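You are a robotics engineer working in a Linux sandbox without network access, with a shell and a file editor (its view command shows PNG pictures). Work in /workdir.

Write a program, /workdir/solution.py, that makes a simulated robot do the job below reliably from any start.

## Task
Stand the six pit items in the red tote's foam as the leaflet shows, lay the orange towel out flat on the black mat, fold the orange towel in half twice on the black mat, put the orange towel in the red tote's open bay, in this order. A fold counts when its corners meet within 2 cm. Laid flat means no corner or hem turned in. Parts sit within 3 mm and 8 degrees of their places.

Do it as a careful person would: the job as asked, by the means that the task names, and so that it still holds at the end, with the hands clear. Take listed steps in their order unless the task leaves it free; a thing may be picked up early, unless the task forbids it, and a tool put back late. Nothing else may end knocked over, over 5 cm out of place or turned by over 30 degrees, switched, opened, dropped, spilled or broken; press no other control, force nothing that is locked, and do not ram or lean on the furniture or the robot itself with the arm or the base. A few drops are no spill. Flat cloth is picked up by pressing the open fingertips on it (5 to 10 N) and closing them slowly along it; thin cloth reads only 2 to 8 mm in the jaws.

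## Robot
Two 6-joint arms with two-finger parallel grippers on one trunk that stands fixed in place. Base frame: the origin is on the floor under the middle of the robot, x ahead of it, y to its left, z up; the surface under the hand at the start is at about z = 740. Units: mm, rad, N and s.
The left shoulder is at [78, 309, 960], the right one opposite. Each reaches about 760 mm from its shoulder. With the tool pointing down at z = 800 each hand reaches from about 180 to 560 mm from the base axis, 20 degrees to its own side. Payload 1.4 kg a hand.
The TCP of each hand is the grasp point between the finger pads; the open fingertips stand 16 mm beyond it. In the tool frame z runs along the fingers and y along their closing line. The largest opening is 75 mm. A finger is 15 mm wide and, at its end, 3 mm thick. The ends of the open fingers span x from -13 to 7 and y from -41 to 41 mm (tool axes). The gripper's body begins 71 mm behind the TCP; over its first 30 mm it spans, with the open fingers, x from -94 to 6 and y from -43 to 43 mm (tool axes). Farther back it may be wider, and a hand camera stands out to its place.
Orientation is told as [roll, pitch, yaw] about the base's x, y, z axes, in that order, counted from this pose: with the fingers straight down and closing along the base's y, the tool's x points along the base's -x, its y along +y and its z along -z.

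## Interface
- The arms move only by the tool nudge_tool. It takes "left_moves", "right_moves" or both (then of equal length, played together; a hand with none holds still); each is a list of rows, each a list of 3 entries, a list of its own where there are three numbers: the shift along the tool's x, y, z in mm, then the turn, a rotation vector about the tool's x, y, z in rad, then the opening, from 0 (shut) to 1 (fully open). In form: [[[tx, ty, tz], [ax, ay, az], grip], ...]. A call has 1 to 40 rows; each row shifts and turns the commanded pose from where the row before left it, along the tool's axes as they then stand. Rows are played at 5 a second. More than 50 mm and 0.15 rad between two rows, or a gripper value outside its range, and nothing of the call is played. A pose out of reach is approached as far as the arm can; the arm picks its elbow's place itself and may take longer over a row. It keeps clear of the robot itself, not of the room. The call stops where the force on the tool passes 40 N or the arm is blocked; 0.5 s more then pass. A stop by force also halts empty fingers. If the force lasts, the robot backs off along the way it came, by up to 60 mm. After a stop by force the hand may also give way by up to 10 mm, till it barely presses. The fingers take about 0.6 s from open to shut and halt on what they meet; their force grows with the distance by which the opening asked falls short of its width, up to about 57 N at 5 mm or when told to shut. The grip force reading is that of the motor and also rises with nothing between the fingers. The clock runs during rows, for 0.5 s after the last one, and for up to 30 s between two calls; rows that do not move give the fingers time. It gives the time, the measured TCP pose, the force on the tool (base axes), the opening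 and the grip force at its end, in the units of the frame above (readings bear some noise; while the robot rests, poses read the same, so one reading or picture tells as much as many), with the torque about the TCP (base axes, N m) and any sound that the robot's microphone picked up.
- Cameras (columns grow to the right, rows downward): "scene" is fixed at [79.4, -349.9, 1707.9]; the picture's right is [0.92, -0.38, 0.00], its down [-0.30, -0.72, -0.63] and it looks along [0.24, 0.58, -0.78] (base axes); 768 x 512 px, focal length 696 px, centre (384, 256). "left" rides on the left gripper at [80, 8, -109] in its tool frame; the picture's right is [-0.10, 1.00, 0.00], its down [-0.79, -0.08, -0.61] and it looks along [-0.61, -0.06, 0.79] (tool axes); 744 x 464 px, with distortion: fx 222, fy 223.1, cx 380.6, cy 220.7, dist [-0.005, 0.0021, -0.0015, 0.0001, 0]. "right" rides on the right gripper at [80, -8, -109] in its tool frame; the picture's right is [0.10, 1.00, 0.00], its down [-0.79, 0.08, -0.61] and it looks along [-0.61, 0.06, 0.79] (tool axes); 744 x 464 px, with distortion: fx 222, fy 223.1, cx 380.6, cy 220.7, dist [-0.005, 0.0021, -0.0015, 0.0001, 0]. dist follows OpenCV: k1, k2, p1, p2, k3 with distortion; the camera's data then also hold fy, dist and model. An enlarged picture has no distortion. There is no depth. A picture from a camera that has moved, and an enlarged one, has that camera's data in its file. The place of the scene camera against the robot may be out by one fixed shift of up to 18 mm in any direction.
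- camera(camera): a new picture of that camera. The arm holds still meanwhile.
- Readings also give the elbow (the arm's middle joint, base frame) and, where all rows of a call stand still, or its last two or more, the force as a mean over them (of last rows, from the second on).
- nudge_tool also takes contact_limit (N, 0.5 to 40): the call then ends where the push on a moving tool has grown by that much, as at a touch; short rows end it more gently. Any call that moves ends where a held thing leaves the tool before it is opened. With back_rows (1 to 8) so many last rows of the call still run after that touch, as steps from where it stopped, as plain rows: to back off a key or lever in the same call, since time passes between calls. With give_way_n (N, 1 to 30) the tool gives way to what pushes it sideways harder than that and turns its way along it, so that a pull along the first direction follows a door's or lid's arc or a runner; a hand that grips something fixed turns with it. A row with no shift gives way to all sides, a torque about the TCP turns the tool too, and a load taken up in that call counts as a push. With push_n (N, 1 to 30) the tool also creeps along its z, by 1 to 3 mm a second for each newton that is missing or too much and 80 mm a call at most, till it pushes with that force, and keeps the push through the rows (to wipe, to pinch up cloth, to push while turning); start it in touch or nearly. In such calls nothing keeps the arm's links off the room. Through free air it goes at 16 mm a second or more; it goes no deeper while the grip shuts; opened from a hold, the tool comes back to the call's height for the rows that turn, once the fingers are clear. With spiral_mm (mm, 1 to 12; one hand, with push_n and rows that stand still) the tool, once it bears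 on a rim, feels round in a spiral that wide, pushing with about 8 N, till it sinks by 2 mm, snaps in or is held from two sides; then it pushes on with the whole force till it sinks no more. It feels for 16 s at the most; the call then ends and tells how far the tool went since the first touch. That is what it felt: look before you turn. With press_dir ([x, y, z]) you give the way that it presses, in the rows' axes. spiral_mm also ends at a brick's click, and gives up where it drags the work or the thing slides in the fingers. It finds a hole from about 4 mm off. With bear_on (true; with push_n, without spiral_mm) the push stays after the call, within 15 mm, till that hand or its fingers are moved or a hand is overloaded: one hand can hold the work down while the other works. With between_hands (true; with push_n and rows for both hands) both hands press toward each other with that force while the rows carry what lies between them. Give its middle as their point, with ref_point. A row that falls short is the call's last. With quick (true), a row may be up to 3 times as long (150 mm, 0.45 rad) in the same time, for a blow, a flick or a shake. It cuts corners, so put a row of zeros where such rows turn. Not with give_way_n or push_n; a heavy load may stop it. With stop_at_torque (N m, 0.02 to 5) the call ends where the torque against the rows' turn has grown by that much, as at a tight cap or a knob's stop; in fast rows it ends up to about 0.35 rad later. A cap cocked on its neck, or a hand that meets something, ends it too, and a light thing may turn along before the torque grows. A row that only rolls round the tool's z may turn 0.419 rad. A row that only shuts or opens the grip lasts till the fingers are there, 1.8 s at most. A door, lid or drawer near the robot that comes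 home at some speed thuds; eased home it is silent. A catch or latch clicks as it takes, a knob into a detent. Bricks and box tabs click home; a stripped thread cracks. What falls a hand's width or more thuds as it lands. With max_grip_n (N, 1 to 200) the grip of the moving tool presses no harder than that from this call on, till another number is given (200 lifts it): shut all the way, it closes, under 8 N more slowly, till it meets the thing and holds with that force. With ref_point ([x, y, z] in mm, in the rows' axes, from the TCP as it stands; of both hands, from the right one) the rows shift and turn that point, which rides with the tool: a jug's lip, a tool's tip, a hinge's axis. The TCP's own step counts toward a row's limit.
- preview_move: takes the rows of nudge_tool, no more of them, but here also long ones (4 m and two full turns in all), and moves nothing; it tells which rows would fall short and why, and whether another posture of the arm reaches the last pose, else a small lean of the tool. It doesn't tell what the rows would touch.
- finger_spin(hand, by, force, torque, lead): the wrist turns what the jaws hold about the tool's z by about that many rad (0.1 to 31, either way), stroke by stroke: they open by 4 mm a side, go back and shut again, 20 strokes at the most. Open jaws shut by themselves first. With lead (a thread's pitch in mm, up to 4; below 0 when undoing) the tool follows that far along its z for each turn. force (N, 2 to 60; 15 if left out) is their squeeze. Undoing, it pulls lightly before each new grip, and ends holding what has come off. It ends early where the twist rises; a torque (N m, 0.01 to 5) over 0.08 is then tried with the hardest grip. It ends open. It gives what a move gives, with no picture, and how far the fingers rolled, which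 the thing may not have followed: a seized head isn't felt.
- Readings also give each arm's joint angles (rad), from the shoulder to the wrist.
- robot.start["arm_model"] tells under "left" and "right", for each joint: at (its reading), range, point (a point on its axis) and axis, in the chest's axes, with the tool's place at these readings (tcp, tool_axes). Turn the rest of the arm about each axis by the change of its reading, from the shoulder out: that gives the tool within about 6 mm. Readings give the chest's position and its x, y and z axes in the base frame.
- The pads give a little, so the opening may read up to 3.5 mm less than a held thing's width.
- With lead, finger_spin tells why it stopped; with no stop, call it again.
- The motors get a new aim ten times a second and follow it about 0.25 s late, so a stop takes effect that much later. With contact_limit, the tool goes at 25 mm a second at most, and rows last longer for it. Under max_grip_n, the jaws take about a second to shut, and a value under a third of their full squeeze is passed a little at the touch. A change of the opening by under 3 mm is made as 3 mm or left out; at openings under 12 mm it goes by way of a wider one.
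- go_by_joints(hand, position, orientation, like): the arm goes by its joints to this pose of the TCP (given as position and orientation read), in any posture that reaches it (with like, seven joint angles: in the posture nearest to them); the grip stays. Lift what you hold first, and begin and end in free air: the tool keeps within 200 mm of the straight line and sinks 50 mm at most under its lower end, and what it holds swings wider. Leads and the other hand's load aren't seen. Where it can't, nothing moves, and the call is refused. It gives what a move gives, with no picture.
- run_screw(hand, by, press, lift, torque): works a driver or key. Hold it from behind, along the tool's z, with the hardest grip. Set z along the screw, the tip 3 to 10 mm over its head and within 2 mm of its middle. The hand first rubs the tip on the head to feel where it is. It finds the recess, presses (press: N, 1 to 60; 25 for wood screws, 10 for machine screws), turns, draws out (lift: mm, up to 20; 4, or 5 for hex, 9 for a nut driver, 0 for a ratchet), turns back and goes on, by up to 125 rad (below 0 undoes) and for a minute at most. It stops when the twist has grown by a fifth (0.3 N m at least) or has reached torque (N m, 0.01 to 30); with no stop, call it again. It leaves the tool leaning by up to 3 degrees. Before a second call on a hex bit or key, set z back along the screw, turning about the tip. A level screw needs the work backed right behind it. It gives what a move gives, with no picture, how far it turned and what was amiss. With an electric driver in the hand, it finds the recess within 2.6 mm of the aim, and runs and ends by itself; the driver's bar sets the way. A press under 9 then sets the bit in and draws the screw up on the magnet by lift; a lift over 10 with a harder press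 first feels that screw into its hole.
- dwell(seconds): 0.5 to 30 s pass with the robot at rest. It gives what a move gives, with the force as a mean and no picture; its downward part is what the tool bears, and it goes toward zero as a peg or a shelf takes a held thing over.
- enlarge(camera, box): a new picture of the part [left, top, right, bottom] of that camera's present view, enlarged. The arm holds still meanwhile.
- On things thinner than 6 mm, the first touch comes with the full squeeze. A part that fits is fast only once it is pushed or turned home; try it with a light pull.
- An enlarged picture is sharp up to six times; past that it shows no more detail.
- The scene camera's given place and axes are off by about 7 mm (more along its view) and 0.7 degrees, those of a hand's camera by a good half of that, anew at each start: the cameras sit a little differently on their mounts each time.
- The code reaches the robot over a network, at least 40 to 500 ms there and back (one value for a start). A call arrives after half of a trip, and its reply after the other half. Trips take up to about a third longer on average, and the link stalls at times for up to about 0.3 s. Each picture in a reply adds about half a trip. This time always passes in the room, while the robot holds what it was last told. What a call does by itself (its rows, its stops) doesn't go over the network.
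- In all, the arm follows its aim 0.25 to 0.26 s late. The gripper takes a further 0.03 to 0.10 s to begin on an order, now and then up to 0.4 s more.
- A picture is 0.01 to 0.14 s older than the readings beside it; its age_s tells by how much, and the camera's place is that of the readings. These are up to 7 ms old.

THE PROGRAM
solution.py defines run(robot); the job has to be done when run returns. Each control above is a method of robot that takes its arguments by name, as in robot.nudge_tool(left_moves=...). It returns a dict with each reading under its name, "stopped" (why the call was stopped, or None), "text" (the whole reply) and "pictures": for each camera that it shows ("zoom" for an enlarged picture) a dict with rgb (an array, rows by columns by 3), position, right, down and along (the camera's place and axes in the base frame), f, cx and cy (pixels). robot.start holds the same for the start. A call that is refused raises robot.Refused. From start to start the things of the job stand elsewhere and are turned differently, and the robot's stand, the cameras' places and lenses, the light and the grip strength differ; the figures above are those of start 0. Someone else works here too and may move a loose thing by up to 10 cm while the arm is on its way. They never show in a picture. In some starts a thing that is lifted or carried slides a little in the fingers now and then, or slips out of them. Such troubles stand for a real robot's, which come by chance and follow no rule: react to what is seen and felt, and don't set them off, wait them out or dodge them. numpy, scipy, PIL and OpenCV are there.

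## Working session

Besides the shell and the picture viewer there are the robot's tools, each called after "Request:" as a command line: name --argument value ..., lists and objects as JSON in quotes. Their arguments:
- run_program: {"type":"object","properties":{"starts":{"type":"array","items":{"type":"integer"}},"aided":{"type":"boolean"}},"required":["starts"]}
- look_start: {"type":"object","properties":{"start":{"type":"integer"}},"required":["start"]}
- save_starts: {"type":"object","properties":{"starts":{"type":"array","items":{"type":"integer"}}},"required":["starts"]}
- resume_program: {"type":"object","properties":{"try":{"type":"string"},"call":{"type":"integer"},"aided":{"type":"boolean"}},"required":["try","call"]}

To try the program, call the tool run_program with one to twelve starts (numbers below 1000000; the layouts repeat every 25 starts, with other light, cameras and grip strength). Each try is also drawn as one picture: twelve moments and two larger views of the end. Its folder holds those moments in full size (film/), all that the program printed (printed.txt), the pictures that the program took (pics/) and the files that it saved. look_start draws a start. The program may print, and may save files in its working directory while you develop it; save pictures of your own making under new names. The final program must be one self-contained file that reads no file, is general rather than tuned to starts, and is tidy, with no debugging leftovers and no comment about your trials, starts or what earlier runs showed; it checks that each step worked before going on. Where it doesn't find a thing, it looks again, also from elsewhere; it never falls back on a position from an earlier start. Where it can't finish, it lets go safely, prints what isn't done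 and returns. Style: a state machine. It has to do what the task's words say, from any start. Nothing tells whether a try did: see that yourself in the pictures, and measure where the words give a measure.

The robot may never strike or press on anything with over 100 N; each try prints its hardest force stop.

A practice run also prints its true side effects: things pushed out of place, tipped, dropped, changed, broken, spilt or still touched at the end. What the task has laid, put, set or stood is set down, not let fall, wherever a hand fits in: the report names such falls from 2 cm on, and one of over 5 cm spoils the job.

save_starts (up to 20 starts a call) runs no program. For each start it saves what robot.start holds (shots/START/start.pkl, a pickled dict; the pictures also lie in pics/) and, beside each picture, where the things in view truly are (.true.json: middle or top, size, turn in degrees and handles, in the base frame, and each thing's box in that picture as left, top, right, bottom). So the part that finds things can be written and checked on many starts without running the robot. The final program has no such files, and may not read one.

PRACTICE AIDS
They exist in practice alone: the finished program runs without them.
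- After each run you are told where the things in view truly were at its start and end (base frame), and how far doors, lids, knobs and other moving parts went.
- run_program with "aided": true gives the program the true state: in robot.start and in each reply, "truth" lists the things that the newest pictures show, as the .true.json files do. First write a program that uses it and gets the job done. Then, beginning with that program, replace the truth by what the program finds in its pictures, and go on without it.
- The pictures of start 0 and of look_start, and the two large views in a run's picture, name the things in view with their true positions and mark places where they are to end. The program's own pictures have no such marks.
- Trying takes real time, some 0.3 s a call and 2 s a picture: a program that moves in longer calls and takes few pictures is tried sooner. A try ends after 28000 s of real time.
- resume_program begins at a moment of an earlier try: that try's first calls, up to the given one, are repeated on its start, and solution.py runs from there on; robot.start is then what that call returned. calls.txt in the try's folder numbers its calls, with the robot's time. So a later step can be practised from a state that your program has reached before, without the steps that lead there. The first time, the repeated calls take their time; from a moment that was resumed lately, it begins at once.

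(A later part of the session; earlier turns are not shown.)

Request:
run_program --starts '[100,104,102,106,109,112,113,114,115,120,107,121]' --aided true

```text
start 100: the program ran to its end; ended at 1082 s after 571 calls; force stops 1, the hardest at 40 N; side effects: none; picture: runs/084_start100/film.png
truly, at the start (base frame, mm): yellow oil bottle middle [277.0, 306.0, 781.0], turned 70.0 degrees; blue cleaner bottle middle [281.0, 365.0, 778.0], turned -3.0 degrees; clear wheel tube middle [353.0, 208.0, 766.0], turned -60.0 degrees; green battery tin middle [374.0, 275.0, 759.0], turned 177.0 degrees; purple step gauge middle [484.0, 342.0, 756.0], turned -124.0 degrees; pink grease pot middle [277.0, 222.0, 759.0], turned 105.0 degrees; orange towel middle [374.0, 511.0, 767.0], its own corners [[292.0, 547.0, 745.0], [392.0, 441.0, 745.0], [311.0, 493.0, 765.0], [467.0, 610.0, 750.0]], 22% lying open; black mat top [385.0, 410.0, 742.0], turned -90.0 degrees; red tote's open bay top [422.0, 20.0, 744.0], turned -90.0 degrees; red tote middle [375.0, 20.0, 754.0], turned -90.0 degrees; black motor box middle [290.0, -220.0, 758.0], turned 7.0 degrees; shipping label middle [458.0, -255.0, 815.0], turned -90.0 degrees; yellow wheel box middle [298.0, -295.0, 755.0], turned -4.0 degrees; label feeder middle [496.0, -255.0, 777.0], turned -90.0 degrees; pit kit leaflet middle [678.0, 169.0, 873.0], turned -95.0 degrees
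truly, at the end (base frame, mm): yellow oil bottle middle [255.0, 112.0, 793.0], turned 53.0 degrees; blue cleaner bottle middle [256.0, 61.0, 790.0], turned -64.0 degrees; clear wheel tube middle [255.0, 7.0, 778.0], turned -106.0 degrees; green battery tin middle [255.0, -58.0, 771.0], turned 89.0 degrees; purple step gauge middle [298.0, 54.0, 768.0], turned -91.0 degrees; pink grease pot middle [297.0, -40.0, 771.0], turned 56.0 degrees; orange towel middle [421.0, 36.0, 756.0], its own corners [[355.0, 129.0, 763.0], [352.0, 129.0, 751.0], [349.0, 123.0, 747.0], [352.0, 124.0, 767.0]], 26% lying open; black mat top [385.0, 410.0, 742.0], turned -90.0 degrees; red tote's open bay top [422.0, 18.0, 744.0], turned -91.0 degrees; red tote middle [375.0, 18.0, 754.0], turned -91.0 degrees; shipping label middle [458.0, -255.0, 815.0], turned -90.0 degrees; label feeder middle [496.0, -255.0, 777.0], turned -90.0 degrees; pit kit leaflet middle [679.0, 168.0, 873.0], turned -95.0 degrees; black motor box middle [290.0, -220.0, 758.0], turned 7.0 degrees; yellow wheel box middle [298.0, -295.0, 755.0], turned -4.0 degrees; white shell box middle [345.0, -380.0, 774.0], turned 0.0 degrees
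truly, parts that move: brown carton left bottom flap turns from 90 (shut) to 0 (open) degrees: 0 at the start, 0 to 0 on the way, 0 at the end; brown carton front bottom flap turns from 90 (shut) to 0 (open) degrees: 0 at the start, 0 to 0 on the way, 0 at the end; brown carton left wall turns from 90 (shut) to 0 (open) degrees: 2 at the start, 2 to 2 on the way, 2 at the end; second window handle turns from 0 (shut) to 90 (open) degrees: 0 at the start, 0 to 0 on the way, 0 at the end; brown carton left top flap turns from 90 (shut) to 0 (open) degrees: 0 at the start, 0 to 0 on the way, 0 at the end; brown carton front top flap turns from 90 (shut) to 0 (open) degrees: 0 at the start, 0 to 0 on the way, 0 at the end; brown carton back bottom flap turns from 90 (shut) to 0 (open) degrees: 0 at the start, 0 to 0 on the way, 0 at the end
The pit kit is packed.
real 2325 s

start 104: the program ran to its end; ended at 1306 s after 651 calls; force stops 0; side effects: none; picture: runs/084_start104/film.png
truly, at the start (base frame, mm): yellow oil bottle middle [398.0, 262.0, 781.0], turned 93.0 degrees; blue cleaner bottle middle [275.0, 307.0, 778.0], turned -126.0 degrees; clear wheel tube middle [500.0, 234.0, 766.0], turned -123.0 degrees; green battery tin middle [432.0, 339.0, 759.0], turned 46.0 degrees; purple step gauge middle [295.0, 365.0, 756.0], turned 3.0 degrees; pink grease pot middle [347.0, 231.0, 759.0], turned -23.0 degrees; orange towel middle [374.0, 511.0, 767.0], its own corners [[292.0, 547.0, 745.0], [392.0, 441.0, 745.0], [311.0, 493.0, 765.0], [467.0, 610.0, 750.0]], 22% lying open; black mat top [385.0, 410.0, 742.0], turned -90.0 degrees; red tote's open bay top [422.0, 20.0, 744.0], turned -90.0 degrees; red tote middle [375.0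, 20.0, 754.0], turned -90.0 degrees; black motor box middle [290.0, -220.0, 758.0], turned 7.0 degrees; shipping label middle [458.0, -255.0, 815.0], turned -90.0 degrees; yellow wheel box middle [298.0, -295.0, 755.0], turned -4.0 degrees; label feeder middle [496.0, -255.0, 777.0], turned -90.0 degrees; white shell box middle [345.0, -380.0, 774.0], turned 0.0 degrees
truly, at the end (base frame, mm): yellow oil bottle middle [257.0, 112.0, 793.0], turned 78.0 degrees; blue cleaner bottle middle [257.0, 62.0, 790.0], turned -171.0 degrees; clear wheel tube middle [257.0, 9.0, 778.0], turned -169.0 degrees; green battery tin middle [257.0, -58.0, 771.0], turned -90.0 degrees; purple step gauge middle [299.0, 56.0, 768.0], turned -90.0 degrees; pink grease pot middle [299.0, -38.0, 771.0], turned -117.0 degrees; orange towel middle [322.0, 228.0, 767.0], its own corners [[314.0, 306.0, 745.0], [270.0, 153.0, 775.0], [270.0, 121.0, 769.0], [379.0, 186.0, 745.0]], 21% lying open; black mat top [385.0, 410.0, 742.0], turned -90.0 degrees; red tote's open bay top [424.0, 20.0, 744.0], turned -90.0 degrees; red tote middle [377.0, 21.0, 754.0], turned -90.0 degrees; pit kit leaflet middle [677.0, 166.0, 873.0], turned -87.0 degrees; second window handle middle [144.0, 829.0, 1277.0], turned to 0.0 degrees (shut 0.0, open 90.0)
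truly, parts that move: brown carton left bottom flap turns from 90 (shut) to 0 (open) degrees: 0 at the start, 0 to 0 on the way, 0 at the end; brown carton front bottom flap turns from 90 (shut) to 0 (open) degrees: 0 at the start, 0 to 0 on the way, 0 at the end; brown carton left wall turns from 90 (shut) to 0 (open) degrees: 2 at the start, 2 to 2 on the way, 2 at the end; second window handle turns from 0 (shut) to 90 (open) degrees: 0 at the start, 0 to 0 on the way, 0 at the end; brown carton left top flap turns from 90 (shut) to 0 (open) degrees: 0 at the start, 0 to 0 on the way, 0 at the end; brown carton front top flap turns from 90 (shut) to 0 (open) degrees: 0 at the start, 0 to 0 on the way, 0 at the end
Setback: the left arm fell short (stopped in row 14 (right hand): the arm was blocked (hand on the other arm); the commanded pose is now the measured 
Setback: the right hand does not get the towel's corner.
Setback: the right hand does not get the towel's corner.
Not done: lay the towel flat; fold the towel; fold the towel again; put the towel in the bay.
real 2966 s

start 102: the program ran to its end; ended at 1089 s after 652 calls; force stops 0; side effects: none; picture: runs/084_start102/film.png
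truly, at the start (base frame, mm): yellow oil bottle middle [331.0, 50.0, 781.0], turned -98.0 degrees; blue cleaner bottle middle [533.0, 77.0, 778.0], turned 140.0 degrees; clear wheel tube middle [435.0, 94.0, 766.0], turned -50.0 degrees; green battery tin middle [536.0, 157.0, 759.0], turned -40.0 degrees; purple step gauge middle [372.0, 60.0, 756.0], turned -88.0 degrees; pink grease pot middle [284.0, -58.0, 759.0], turned 54.0 degrees; orange towel middle [460.0, 268.0, 768.0], its own corners [[373.0, 310.0, 745.0], [477.0, 198.0, 745.0], [396.0, 250.0, 769.0], [551.0, 367.0, 746.0]], 22% lying open; black mat top [435.0, 160.0, 742.0], turned -90.0 degrees; red tote's open bay top [471.0, -230.0, 744.0], turned -90.0 degrees; red tote middle [425.0, -230.0, 754.0], turned -90.0 degrees
truly, at the end (base frame, mm): clear wheel tube middle [305.0, -235.0, 778.0], turned -167.0 degrees; green battery tin middle [306.0, -300.0, 771.0], turned 89.0 degrees; purple step gauge middle [348.0, -189.0, 768.0], turned -90.0 degrees; pink grease pot middle [347.0, -282.0, 771.0], turned 8.0 degrees; orange towel middle [472.0, -218.0, 756.0], its own corners [[409.0, -128.0, 769.0], [405.0, -127.0, 747.0], [406.0, -121.0, 752.0], [411.0, -118.0, 762.0]], 28% lying open; black mat top [435.0, 160.0, 742.0], turned -90.0 degrees; red tote's open bay top [472.0, -224.0, 744.0], turned -90.0 degrees; red tote middle [426.0, -224.0, 754.0], turned -90.0 degrees; shipping label middle [508.0, -505.0, 815.0], turned -90.0 degrees; black motor box middle [340.0, -470.0, 758.0], turned 7.0 degrees; label feeder middle [546.0, -505.0, 777.0], turned -90.0 degrees; yellow wheel box middle [348.0, -545.0, 755.0], turned -4.0 degrees; white shell box middle [395.0, -630.0, 774.0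], turned 0.0 degrees; pit kit leaflet middle [797.0, -78.0, 873.0], turned -89.0 degrees
Setback: the towel is not in sight.
The pit kit is packed.
real 2507 s

start 106: the program ran to its end; ended at 1412 s after 846 calls; force stops 0; side effects: none; picture: runs/084_start106/film.png
truly, at the start (base frame, mm): yellow oil bottle middle [468.0, -137.0, 781.0], turned 44.0 degrees; blue cleaner bottle middle [479.0, -77.0, 778.0], turned -105.0 degrees; clear wheel tube middle [402.0, -82.0, 766.0], turned -17.0 degrees; green battery tin middle [443.0, -27.0, 759.0], turned -45.0 degrees; purple step gauge middle [341.0, -36.0, 756.0], turned 45.0 degrees; pink grease pot middle [556.0, -104.0, 759.0], turned -19.0 degrees; orange towel middle [626.0, 98.0, 767.0], its own corners [[593.0, 181.0, 745.0], [589.0, 35.0, 745.0], [568.0, 129.0, 765.0], [761.0, 102.0, 750.0]], 22% lying open; black mat top [562.0, 18.0, 742.0], turned -135.0 degrees; red tote's open bay top [312.0, -284.0, 744.0], turned -135.0 degrees; red tote middle [279.0, -251.0, 754.0], turned -135.0 degrees; pit kit leaflet middle [575.0, -389.0, 873.0], turned -131.0 degrees; shipping label middle [144.0, -504.0, 815.0], turned -135.0 degrees
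truly, at the end (base frame, mm): yellow oil bottle middle [287.0, -119.0, 793.0], turned 177.0 degrees; blue cleaner bottle middle [251.0, -154.0, 790.0], turned 178.0 degrees; clear wheel tube middle [212.0, -192.0, 778.0], turned -34.0 degrees; purple step gauge middle [275.0, -189.0, 768.0], turned -136.0 degrees; pink grease pot middle [206.0, -255.0, 771.0], turned 40.0 degrees; orange towel middle [532.0, 57.0, 749.0], its own corners [[321.0, 20.0, 745.0], [672.0, 170.0, 750.0], [670.0, 210.0, 745.0], [355.0, -29.0, 745.0]], 52% lying open; black mat top [562.0, 18.0, 742.0], turned -135.0 degrees; red tote's open bay top [335.0, -304.0, 744.0], turned -136.0 degrees; red tote middle [303.0, -270.0, 754.0], turned -136.0 degrees
Setback: the lower corners are not in sight.
Setback: the lower corners are not in sight.
Setback: the lower corners are not in sight.
Not done: fold the towel; fold the towel again; put the towel in the bay.
real 2996 s

start 109: the program ran to its end; ended at 1392 s after 855 calls; force stops 1, the hardest at 40 N; side effects: none; picture: runs/084_start109/film.png
truly, at the start (base frame, mm): yellow oil bottle middle [516.0, -78.0, 781.0], turned 30.0 degrees; blue cleaner bottle middle [446.0, -113.0, 778.0], turned -125.0 degrees; clear wheel tube middle [436.0, 63.0, 766.0], turned 22.0 degrees; green battery tin middle [528.0, -18.0, 759.0], turned -42.0 degrees; purple step gauge middle [347.0, -32.0, 756.0], turned -122.0 degrees; pink grease pot middle [405.0, -61.0, 759.0], turned -141.0 degrees; orange towel middle [626.0, 98.0, 767.0], its own corners [[593.0, 181.0, 745.0], [589.0, 35.0, 745.0], [568.0, 129.0, 765.0], [761.0, 102.0, 750.0]], 22% lying open; black mat top [562.0, 18.0, 742.0], turned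 -135.0 degrees; red tote's open bay top [312.0, -284.0, 744.0], turned -135.0 degrees; red tote middle [279.0, -251.0, 754.0], turned -135.0 degrees; shipping label middle [144.0, -504.0, 815.0], turned -135.0 degrees; label feeder middle [171.0, -531.0, 777.0], turned -135.0 degrees
truly, at the end (base frame, mm): yellow oil bottle middle [286.0, -114.0, 793.0], turned -44.0 degrees; blue cleaner bottle middle [251.0, -150.0, 790.0], turned -125.0 degrees; clear wheel tube middle [213.0, -189.0, 778.0], turned -23.0 degrees; green battery tin middle [166.0, -236.0, 771.0], turned 45.0 degrees; purple step gauge middle [275.0, -185.0, 768.0], turned -135.0 degrees; pink grease pot middle [208.0, -252.0, 771.0], turned -127.0 degrees; orange towel middle [519.0, -64.0, 768.0], its own corners [[571.0, -91.0, 747.0], [484.0, -139.0, 747.0], [493.0, -140.0, 755.0], [556.0, -67.0, 749.0]], 21% lying open; black mat top [562.0, 18.0, 742.0], turned -135.0 degrees; red tote's open bay top [339.0, -298.0, 744.0], turned -135.0 degrees
Setback: the left hand does not get the towel's corner.
Setback: the lower corners are not in sight.
Not done: lay the towel flat; fold the towel; fold the towel again; put the towel in the bay.
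real 2973 s

start 112: the program ran to its end; ended at 614 s after 416 calls; force stops 0; side effects: none; picture: runs/084_start112/film.png
truly, at the start (base frame, mm): yellow oil bottle middle [522.0, 83.0, 781.0], turned -64.0 degrees; blue cleaner bottle middle [415.0, 115.0, 778.0], turned -91.0 degrees; clear wheel tube middle [547.0, 0.0, 766.0], turned -122.0 degrees; green battery tin middle [401.0, 41.0, 759.0], turned 177.0 degrees; purple step gauge middle [373.0, -43.0, 757.0], turned 172.0 degrees; pink grease pot middle [657.0, 134.0, 759.0], turned -145.0 degrees; orange towel middle [544.0, 270.0, 767.0], its own corners [[461.0, 312.0, 745.0], [560.0, 198.0, 745.0], [480.0, 254.0, 768.0], [639.0, 365.0, 753.0]], 22% lying open; black mat top [535.0, 160.0, 742.0], turned -90.0 degrees; red tote's open bay top [571.0, -230.0, 744.0], turned -90.0 degrees; red tote middle [525.0, -230.0, 754.0], turned -90.0 degrees
truly, at the end (base frame, mm): yellow oil bottle middle [408.0, -142.0, 793.0], turned -90.0 degrees; blue cleaner bottle middle [408.0, -191.0, 790.0], turned -17.0 degrees; clear wheel tube middle [407.0, -245.0, 778.0], turned -137.0 degrees; green battery tin middle [408.0, -310.0, 771.0], turned 90.0 degrees; purple step gauge middle [449.0, -199.0, 768.0], turned -90.0 degrees; pink grease pot middle [450.0, -293.0, 771.0], turned 139.0 degrees; orange towel middle [565.0, -227.0, 756.0], its own corners [[497.0, -145.0, 763.0], [500.0, -126.0, 752.0], [495.0, -129.0, 747.0], [496.0, -149.0, 768.0]], 28% lying open; black mat top [535.0, 160.0, 742.0], turned -90.0 degrees; red tote's open bay top [574.0, -233.0, 744.0], turned -90.0 degrees; red tote middle [528.0, -233.0, 754.0], turned -90.0 degrees; black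 motor box middle [440.0, -470.0, 758.0], turned 7.0 degrees; shipping label middle [608.0, -505.0, 815.0], turned -90.0 degrees; label feeder middle [646.0, -505.0, 777.0], turned -90.0 degrees; yellow wheel box middle [448.0, -545.0, 755.0], turned -4.0 degrees; white shell box middle [495.0, -630.0, 774.0], turned 0.0 degrees; pit kit leaflet middle [876.0, -86.0, 873.0], turned -89.0 degrees
The pit kit is packed.
real 1381 s

start 113: the program ran to its end; ended at 1010 s after 640 calls; force stops 0; side effects: none; picture: runs/084_start113/film.png
truly, at the start (base frame, mm): yellow oil bottle middle [401.0, -118.0, 781.0], turned -67.0 degrees; blue cleaner bottle middle [475.0, -156.0, 778.0], turned -69.0 degrees; clear wheel tube middle [430.0, -252.0, 766.0], turned -56.0 degrees; green battery tin middle [634.0, -163.0, 759.0], turned -132.0 degrees; purple step gauge middle [498.0, -80.0, 756.0], turned 131.0 degrees; pink grease pot middle [486.0, -276.0, 759.0], turned 135.0 degrees; orange towel middle [626.0, -44.0, 767.0], its own corners [[593.0, 39.0, 745.0], [589.0, -106.0, 745.0], [568.0, -13.0, 765.0], [761.0, -40.0, 750.0]], 22% lying open; black mat top [562.0, -124.0, 742.0], turned -135.0 degrees; red tote's open bay top [312.0, -425.0, 744.0], turned -135.0 degrees; red tote middle [279.0, -392.0, 754.0], turned -135.0 degrees; pit kit leaflet middle [585.0, -607.0, 873.0], turned -132.0 degrees
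truly, at the end (base frame, mm): yellow oil bottle middle [286.0, -256.0, 793.0], turned -82.0 degrees; blue cleaner bottle middle [251.0, -290.0, 790.0], turned -85.0 degrees; clear wheel tube middle [212.0, -328.0, 778.0], turned -28.0 degrees; purple step gauge middle [276.0, -325.0, 768.0], turned -136.0 degrees; pink grease pot middle [208.0, -392.0, 771.0], turned 135.0 degrees; orange towel middle [349.0, -410.0, 756.0], its own corners [[359.0, -297.0, 747.0], [362.0, -297.0, 767.0], [368.0, -294.0, 763.0], [364.0, -294.0, 752.0]], 27% lying open; black mat top [562.0, -124.0, 742.0], turned -135.0 degrees; red tote's open bay top [337.0, -439.0, 744.0], turned -136.0 degrees; red tote middle [305.0, -406.0, 754.0], turned -136.0 degrees; pit kit leaflet middle [585.0, -607.0, 873.0], turned -132.0 degrees; label feeder middle [170.0, -672.0, 777.0], turned -135.0 degrees
truly, parts that move: second window handle turns from 0 (shut) to 90 (open) degrees: 0 at the start, 0 to 0 on the way, 0 at the end
Setback: the right hand does not hold the towel.
The pit kit is packed.
real 2164 s

start 114: the program ran to its end; ended at 754 s after 484 calls; force stops 0; side effects: none; picture: runs/084_start114/film.png
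truly, at the start (base frame, mm): yellow oil bottle middle [531.0, 49.0, 781.0], turned 57.0 degrees; blue cleaner bottle middle [443.0, 7.0, 778.0], turned 1.0 degrees; clear wheel tube middle [421.0, 168.0, 766.0], turned 63.0 degrees; green battery tin middle [557.0, 152.0, 759.0], turned -42.0 degrees; purple step gauge middle [338.0, 11.0, 756.0], turned 28.0 degrees; pink grease pot middle [446.0, 85.0, 759.0], turned -35.0 degrees; orange towel middle [488.0, 307.0, 767.0], its own corners [[401.0, 343.0, 745.0], [510.0, 238.0, 745.0], [424.0, 279.0, 765.0], [575.0, 411.0, 750.0]], 22% lying open; black mat top [485.0, 210.0, 742.0], turned -90.0 degrees; red tote's open bay top [521.0, -180.0, 744.0], turned -90.0 degrees; black motor box middle [390.0, -420.0, 758.0], turned 7.0 degrees; yellow wheel box middle [398.0, -495.0, 755.0], turned -4.0 degrees; white shell box middle [445.0, -580.0, 774.0], turned 0.0 degrees; shipping label middle [558.0, -455.0, 815.0], turned -90.0 degrees; red tote middle [475.0, -180.0, 754.0], turned -90.0 degrees; label feeder middle [596.0, -455.0, 777.0], turned -90.0 degrees; brown carton left bottom flap middle [395.0, -725.0, 748.0], turned to 0.0 degrees (shut 90.0, open 0.0)
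truly, at the end (base frame, mm): yellow oil bottle middle [354.0, -92.0, 793.0], turned 12.0 degrees; blue cleaner bottle middle [353.0, -142.0, 790.0], turned -15.0 degrees; green battery tin middle [354.0, -261.0, 771.0], turned -90.0 degrees; purple step gauge middle [396.0, -148.0, 768.0], turned -90.0 degrees; orange towel middle [517.0, -176.0, 756.0], its own corners [[460.0, -78.0, 747.0], [451.0, -88.0, 766.0], [458.0, -75.0, 759.0], [458.0, -75.0, 753.0]], 27% lying open; black mat top [485.0, 210.0, 742.0], turned -90.0 degrees; red tote's open bay top [520.0, -184.0, 744.0], turned -90.0 degrees; red tote middle [474.0, -184.0, 754.0], turned -90.0 degrees; shipping label middle [558.0, -455.0, 815.0], turned -90.0 degrees; label feeder middle [596.0, -455.0, 777.0], turned -90.0 degrees; black motor box middle [390.0, -420.0, 758.0], turned 7.0 degrees; pit kit leaflet middle [768.0, -100.0, 873.0], turned -93.0 degrees; yellow wheel box middle [398.0, -495.0, 755.0], turned -4.0 degrees; white shell box middle [445.0, -580.0, 774.0], turned 0.0 degrees
truly, parts that move: brown carton left bottom flap turns from 90 (shut) to 0 (open) degrees: 0 at the start, 0 to 0 on the way, 0 at the end; second window handle turns from 0 (shut) to 90 (open) degrees: 0 at the start, 0 to 0 on the way, 0 at the end
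The pit kit is packed.
real 1905 s

start 115: the program ran to its end; ended at 1372 s after 736 calls; force stops 0; side effects: none; picture: runs/084_start115/film.png
truly, at the start (base frame, mm): yellow oil bottle middle [396.0, 13.0, 781.0], turned -159.0 degrees; blue cleaner bottle middle [287.0, 155.0, 778.0], turned 130.0 degrees; clear wheel tube middle [504.0, 9.0, 766.0], turned -54.0 degrees; green battery tin middle [305.0, -3.0, 759.0], turned 90.0 degrees; purple step gauge middle [400.0, 111.0, 756.0], turned -40.0 degrees; pink grease pot middle [321.0, 73.0, 759.0], turned -103.0 degrees; orange towel middle [351.0, 302.0, 768.0], its own corners [[266.0, 341.0, 745.0], [369.0, 232.0, 745.0], [288.0, 283.0, 767.0], [444.0, 395.0, 745.0]], 22% lying open; black mat top [385.0, 210.0, 742.0], turned -90.0 degrees; red tote's open bay top [421.0, -180.0, 744.0], turned -90.0 degrees; black motor box middle [290.0, -420.0, 758.0], turned 7.0 degrees; shipping label middle [458.0, -455.0, 815.0], turned -90.0 degrees; yellow wheel box middle [298.0, -495.0, 755.0], turned -4.0 degrees; white shell box middle [345.0, -580.0, 774.0], turned 0.0 degrees; label feeder middle [496.0, -455.0, 777.0], turned -90.0 degrees; red tote middle [375.0, -180.0, 754.0], turned -90.0 degrees; brown carton left bottom flap middle [295.0, -725.0, 748.0], turned to 0.0 degrees (shut 90.0, open 0.0)
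truly, at the end (base frame, mm): yellow oil bottle middle [255.0, -79.0, 793.0], turned -157.0 degrees; blue cleaner bottle middle [256.0, -128.0, 790.0], turned 57.0 degrees; clear wheel tube middle [259.0, -182.0, 778.0], turned -98.0 degrees; green battery tin middle [261.0, -248.0, 771.0], turned 92.0 degrees; purple step gauge middle [300.0, -136.0, 774.0], turned -87.0 degrees; orange towel middle [358.0, 48.0, 763.0], its own corners [[258.0, 81.0, 745.0], [299.0, 86.0, 770.0], [283.0, 5.0, 745.0], [356.0, 45.0, 744.0]], 22% lying open; black mat top [385.0, 210.0, 742.0], turned -90.0 degrees; red tote middle [378.0, -166.0, 754.0], turned -88.0 degrees; pit kit leaflet middle [709.0, -62.0, 873.0], turned -98.0 degrees
truly, parts that move: brown carton left bottom flap turns from 90 (shut) to 0 (open) degrees: 0 at the start, 0 to 0 on the way, 0 at the end; second window handle turns from 0 (shut) to 90 (open) degrees: 0 at the start, 0 to 0 on the way, 0 at the end
Setback: the towel is not in sight.
Setback: the left hand does not get the towel's corner.
Setback: the right hand does not hold the towel.
Not done: lay the towel flat; fold the towel; fold the towel again; put the towel in the bay.
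real 3046 s

start 120: the program ran to its end; ended at 602 s after 418 calls; force stops 0; side effects: pit towel is still touched; picture: runs/084_start120/film.png
truly, at the start (base frame, mm): yellow oil bottle middle [543.0, -394.0, 781.0], turned -125.0 degrees; blue cleaner bottle middle [448.0, -311.0, 778.0], turned -6.0 degrees; clear wheel tube middle [299.0, -308.0, 766.0], turned 149.0 degrees; green battery tin middle [365.0, -380.0, 759.0], turned -121.0 degrees; purple step gauge middle [352.0, -235.0, 756.0], turned -132.0 degrees; pink grease pot middle [437.0, -438.0, 759.0], turned 127.0 degrees; orange towel middle [524.0, -179.0, 767.0], its own corners [[483.0, -95.0, 745.0], [493.0, -245.0, 745.0], [463.0, -153.0, 766.0], [659.0, -166.0, 754.0]], 22% lying open; black mat top [491.0, -265.0, 742.0], turned -135.0 degrees; red tote's open bay top [241.0, -567.0, 744.0], turned -135.0 degrees; red tote middle [209.0, -534.0, 754.0], turned -135.0 degrees; pit kit leaflet middle [559.0, -622.0, 873.0], turned -144.0 degrees
truly, at the end (base frame, mm): yellow oil bottle middle [205.0, -403.0, 793.0], turned 174.0 degrees; blue cleaner bottle middle [171.0, -440.0, 790.0], turned -82.0 degrees; clear wheel tube middle [133.0, -478.0, 778.0], turned 71.0 degrees; green battery tin middle [87.0, -524.0, 771.0], turned 45.0 degrees; purple step gauge middle [195.0, -474.0, 768.0], turned -135.0 degrees; pink grease pot middle [128.0, -541.0, 771.0], turned 67.0 degrees; orange towel middle [530.0, -219.0, 882.0], its own corners [[475.0, -143.0, 761.0], [537.0, -214.0, 1089.0], [505.0, -254.0, 887.0], [531.0, -151.0, 745.0]], 16% lying open; black mat top [491.0, -265.0, 742.0], turned -135.0 degrees; red tote's open bay top [260.0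, -586.0, 744.0], turned -135.0 degrees
Setback: no grasp takes the blue cleaner bottle to its pocket.
Setback: no grasp takes the yellow oil bottle to its pocket.
Setback: the right arm fell short (stopped in row 9 (right hand): the held thing left the tool; the commanded pose is now the measured one).
Setback: the right arm fell short (stopped in row 5 (right hand): the arm was blocked; the commanded pose is now the measured one).
Setback: nudge_tool was refused: row 1 steps farther than a row can; nothing moved.
Setback: nudge_tool was refused: row 1 steps farther than a row can; nothing moved.
Setback: nudge_tool was refused: row 1 steps farther than a row can; nothing moved.
Setback: nudge_tool was refused: row 1 steps farther than a row can; nothing moved.
Setback: nudge_tool was refused: row 1 steps farther than a row can; nothing moved.
Setback: nudge_tool was refused: row 1 steps farther than a row can; nothing moved.
Setback: nudge_tool was refused: row 1 steps farther than a row can; nothing moved.
Setback: nudge_tool was refused: row 1 steps farther than a row can; nothing moved.
Setback: nudge_tool was refused: row 1 steps farther than a row can; nothing moved.
Setback: nudge_tool was refused: row 1 steps farther than a row can; nothing moved.
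Setback: nudge_tool was refused: row 1 steps farther than a row can; nothing moved.
Setback: nudge_tool was refused: row 1 steps farther than a row can; nothing moved.
Setback: nudge_tool was refused: row 1 steps farther than a row can; nothing moved.
Setback: nudge_tool was refused: row 1 steps farther than a row can; nothing moved.
Setback: nudge_tool was refused: row 1 steps farther than a row can; nothing moved.
Setback: nudge_tool was refused: row 1 steps farther than a row can; nothing moved.
Setback: nudge_tool was refused: row 1 steps farther than a row can; nothing moved.
Setback: nudge_tool was refused: row 1 steps farther than a row can; nothing moved.
Setback: nudge_tool was refused: row 1 steps farther than a row can; nothing moved.
Not done: lay the towel flat; fold the towel; fold the towel again; put the towel in the bay.
real 1494 s

start 107: the program ran to its end; ended at 1292 s after 691 calls; force stops 0; side effects: none; picture: runs/084_start107/film.png
truly, at the start (base frame, mm): yellow oil bottle middle [562.0, 3.0, 781.0], turned 48.0 degrees; blue cleaner bottle middle [400.0, -24.0, 778.0], turned -173.0 degrees; clear wheel tube middle [499.0, 16.0, 766.0], turned -129.0 degrees; green battery tin middle [350.0, 51.0, 759.0], turned 110.0 degrees; purple step gauge middle [543.0, -47.0, 756.0], turned 12.0 degrees; pink grease pot middle [416.0, 111.0, 759.0], turned 163.0 degrees; orange towel middle [433.0, 267.0, 768.0], its own corners [[349.0, 310.0, 745.0], [449.0, 196.0, 746.0], [369.0, 251.0, 767.0], [530.0, 360.0, 749.0]], 22% lying open; black mat top [435.0, 160.0, 742.0], turned -90.0 degrees; red tote's open bay top [471.0, -230.0, 744.0], turned -90.0 degrees; red tote middle [425.0, -230.0, 754.0], turned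 -90.0 degrees
truly, at the end (base frame, mm): yellow oil bottle middle [302.0, -130.0, 793.0], turned 17.0 degrees; blue cleaner bottle middle [301.0, -180.0, 790.0], turned 169.0 degrees; clear wheel tube middle [300.0, -234.0, 778.0], turned -40.0 degrees; green battery tin middle [299.0, -301.0, 771.0], turned -91.0 degrees; purple step gauge middle [342.0, -188.0, 768.0], turned -91.0 degrees; pink grease pot middle [341.0, -283.0, 771.0], turned -137.0 degrees; orange towel middle [445.0, 166.0, 748.0], its own corners [[369.0, -31.0, 754.0], [365.0, 362.0, 746.0], [401.0, 349.0, 755.0], [419.0, -14.0, 750.0]], 57% lying open; black mat top [435.0, 160.0, 742.0], turned -90.0 degrees; red tote's open bay top [467.0, -225.0, 744.0], turned -91.0 degrees; red tote middle [420.0, -224.0, 754.0], turned -91.0 degrees; pit kit leaflet middle [783.0, -91.0, 873.0], turned -91.0 degrees
truly, parts that move: second window handle turns from 0 (shut) to 90 (open) degrees: 0 at the start, 0 to 0 on the way, 0 at the end
Not done: fold the towel; fold the towel again; put the towel in the bay.
real 2970 s

start 121: the program ran to its end; ended at 1248 s after 682 calls; force stops 0; side effects: none; picture: runs/084_start121/film.png
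truly, at the start (base frame, mm): yellow oil bottle middle [536.0, 248.0, 781.0], turned -45.0 degrees; blue cleaner bottle middle [415.0, 216.0, 778.0], turned -52.0 degrees; clear wheel tube middle [522.0, 30.0, 766.0], turned -164.0 degrees; green battery tin middle [461.0, 121.0, 759.0], turned 83.0 degrees; purple step gauge middle [389.0, 102.0, 756.0], turned 145.0 degrees; pink grease pot middle [387.0, 31.0, 759.0], turned 63.0 degrees; orange towel middle [445.0, 317.0, 768.0], its own corners [[358.0, 355.0, 745.0], [462.0, 247.0, 745.0], [380.0, 257.0, 818.0], [534.0, 417.0, 745.0]], 22% lying open; black mat top [485.0, 210.0, 742.0], turned -90.0 degrees; red tote's open bay top [521.0, -180.0, 744.0], turned -90.0 degrees; black motor box middle [390.0, -420.0, 758.0], turned 7.0 degrees; yellow wheel box middle [398.0, -495.0, 755.0], turned -4.0 degrees; shipping label middle [558.0, -455.0, 815.0], turned -90.0 degrees; white shell box middle [445.0, -580.0, 774.0], turned 0.0 degrees; red tote middle [475.0, -180.0, 754.0], turned -90.0 degrees; label feeder middle [596.0, -455.0, 777.0], turned -90.0 degrees; brown carton left bottom flap middle [395.0, -725.0, 748.0], turned to 0.0 degrees (shut 90.0, open 0.0)
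truly, at the end (base frame, mm): yellow oil bottle middle [357.0, -90.0, 793.0], turned -64.0 degrees; blue cleaner bottle middle [357.0, -140.0, 790.0], turned -99.0 degrees; clear wheel tube middle [355.0, -193.0, 778.0], turned 180.0 degrees; green battery tin middle [353.0, -260.0, 771.0], turned 89.0 degrees; purple step gauge middle [398.0, -148.0, 768.0], turned -91.0 degrees; pink grease pot middle [396.0, -242.0, 771.0], turned 31.0 degrees; orange towel middle [512.0, -176.0, 756.0], its own corners [[458.0, -70.0, 766.0], [453.0, -83.0, 756.0], [451.0, -80.0, 747.0], [449.0, -87.0, 766.0]], 26% lying open; black mat top [485.0, 210.0, 742.0], turned -90.0 degrees; red tote's open bay top [522.0, -185.0, 744.0], turned -91.0 degrees; red tote middle [475.0, -184.0, 754.0], turned -91.0 degrees; shipping label middle [558.0, -455.0, 815.0], turned -90.0 degrees; label feeder middle [596.0, -455.0, 777.0], turned -90.0 degrees; pit kit leaflet middle [858.0, -37.0, 873.0], turned -91.0 degrees
truly, parts that move: brown carton left bottom flap turns from 90 (shut) to 0 (open) degrees: 0 at the start, 0 to 0 on the way, 0 at the end; second window handle turns from 0 (shut) to 90 (open) degrees: 0 at the start, 0 to 0 on the way, 0 at the end
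Setback: the left arm fell short (stopped in row 7 (right hand): the held thing left the tool; the commanded pose is now the measured one).
The pit kit is packed.
real 2590 s
```

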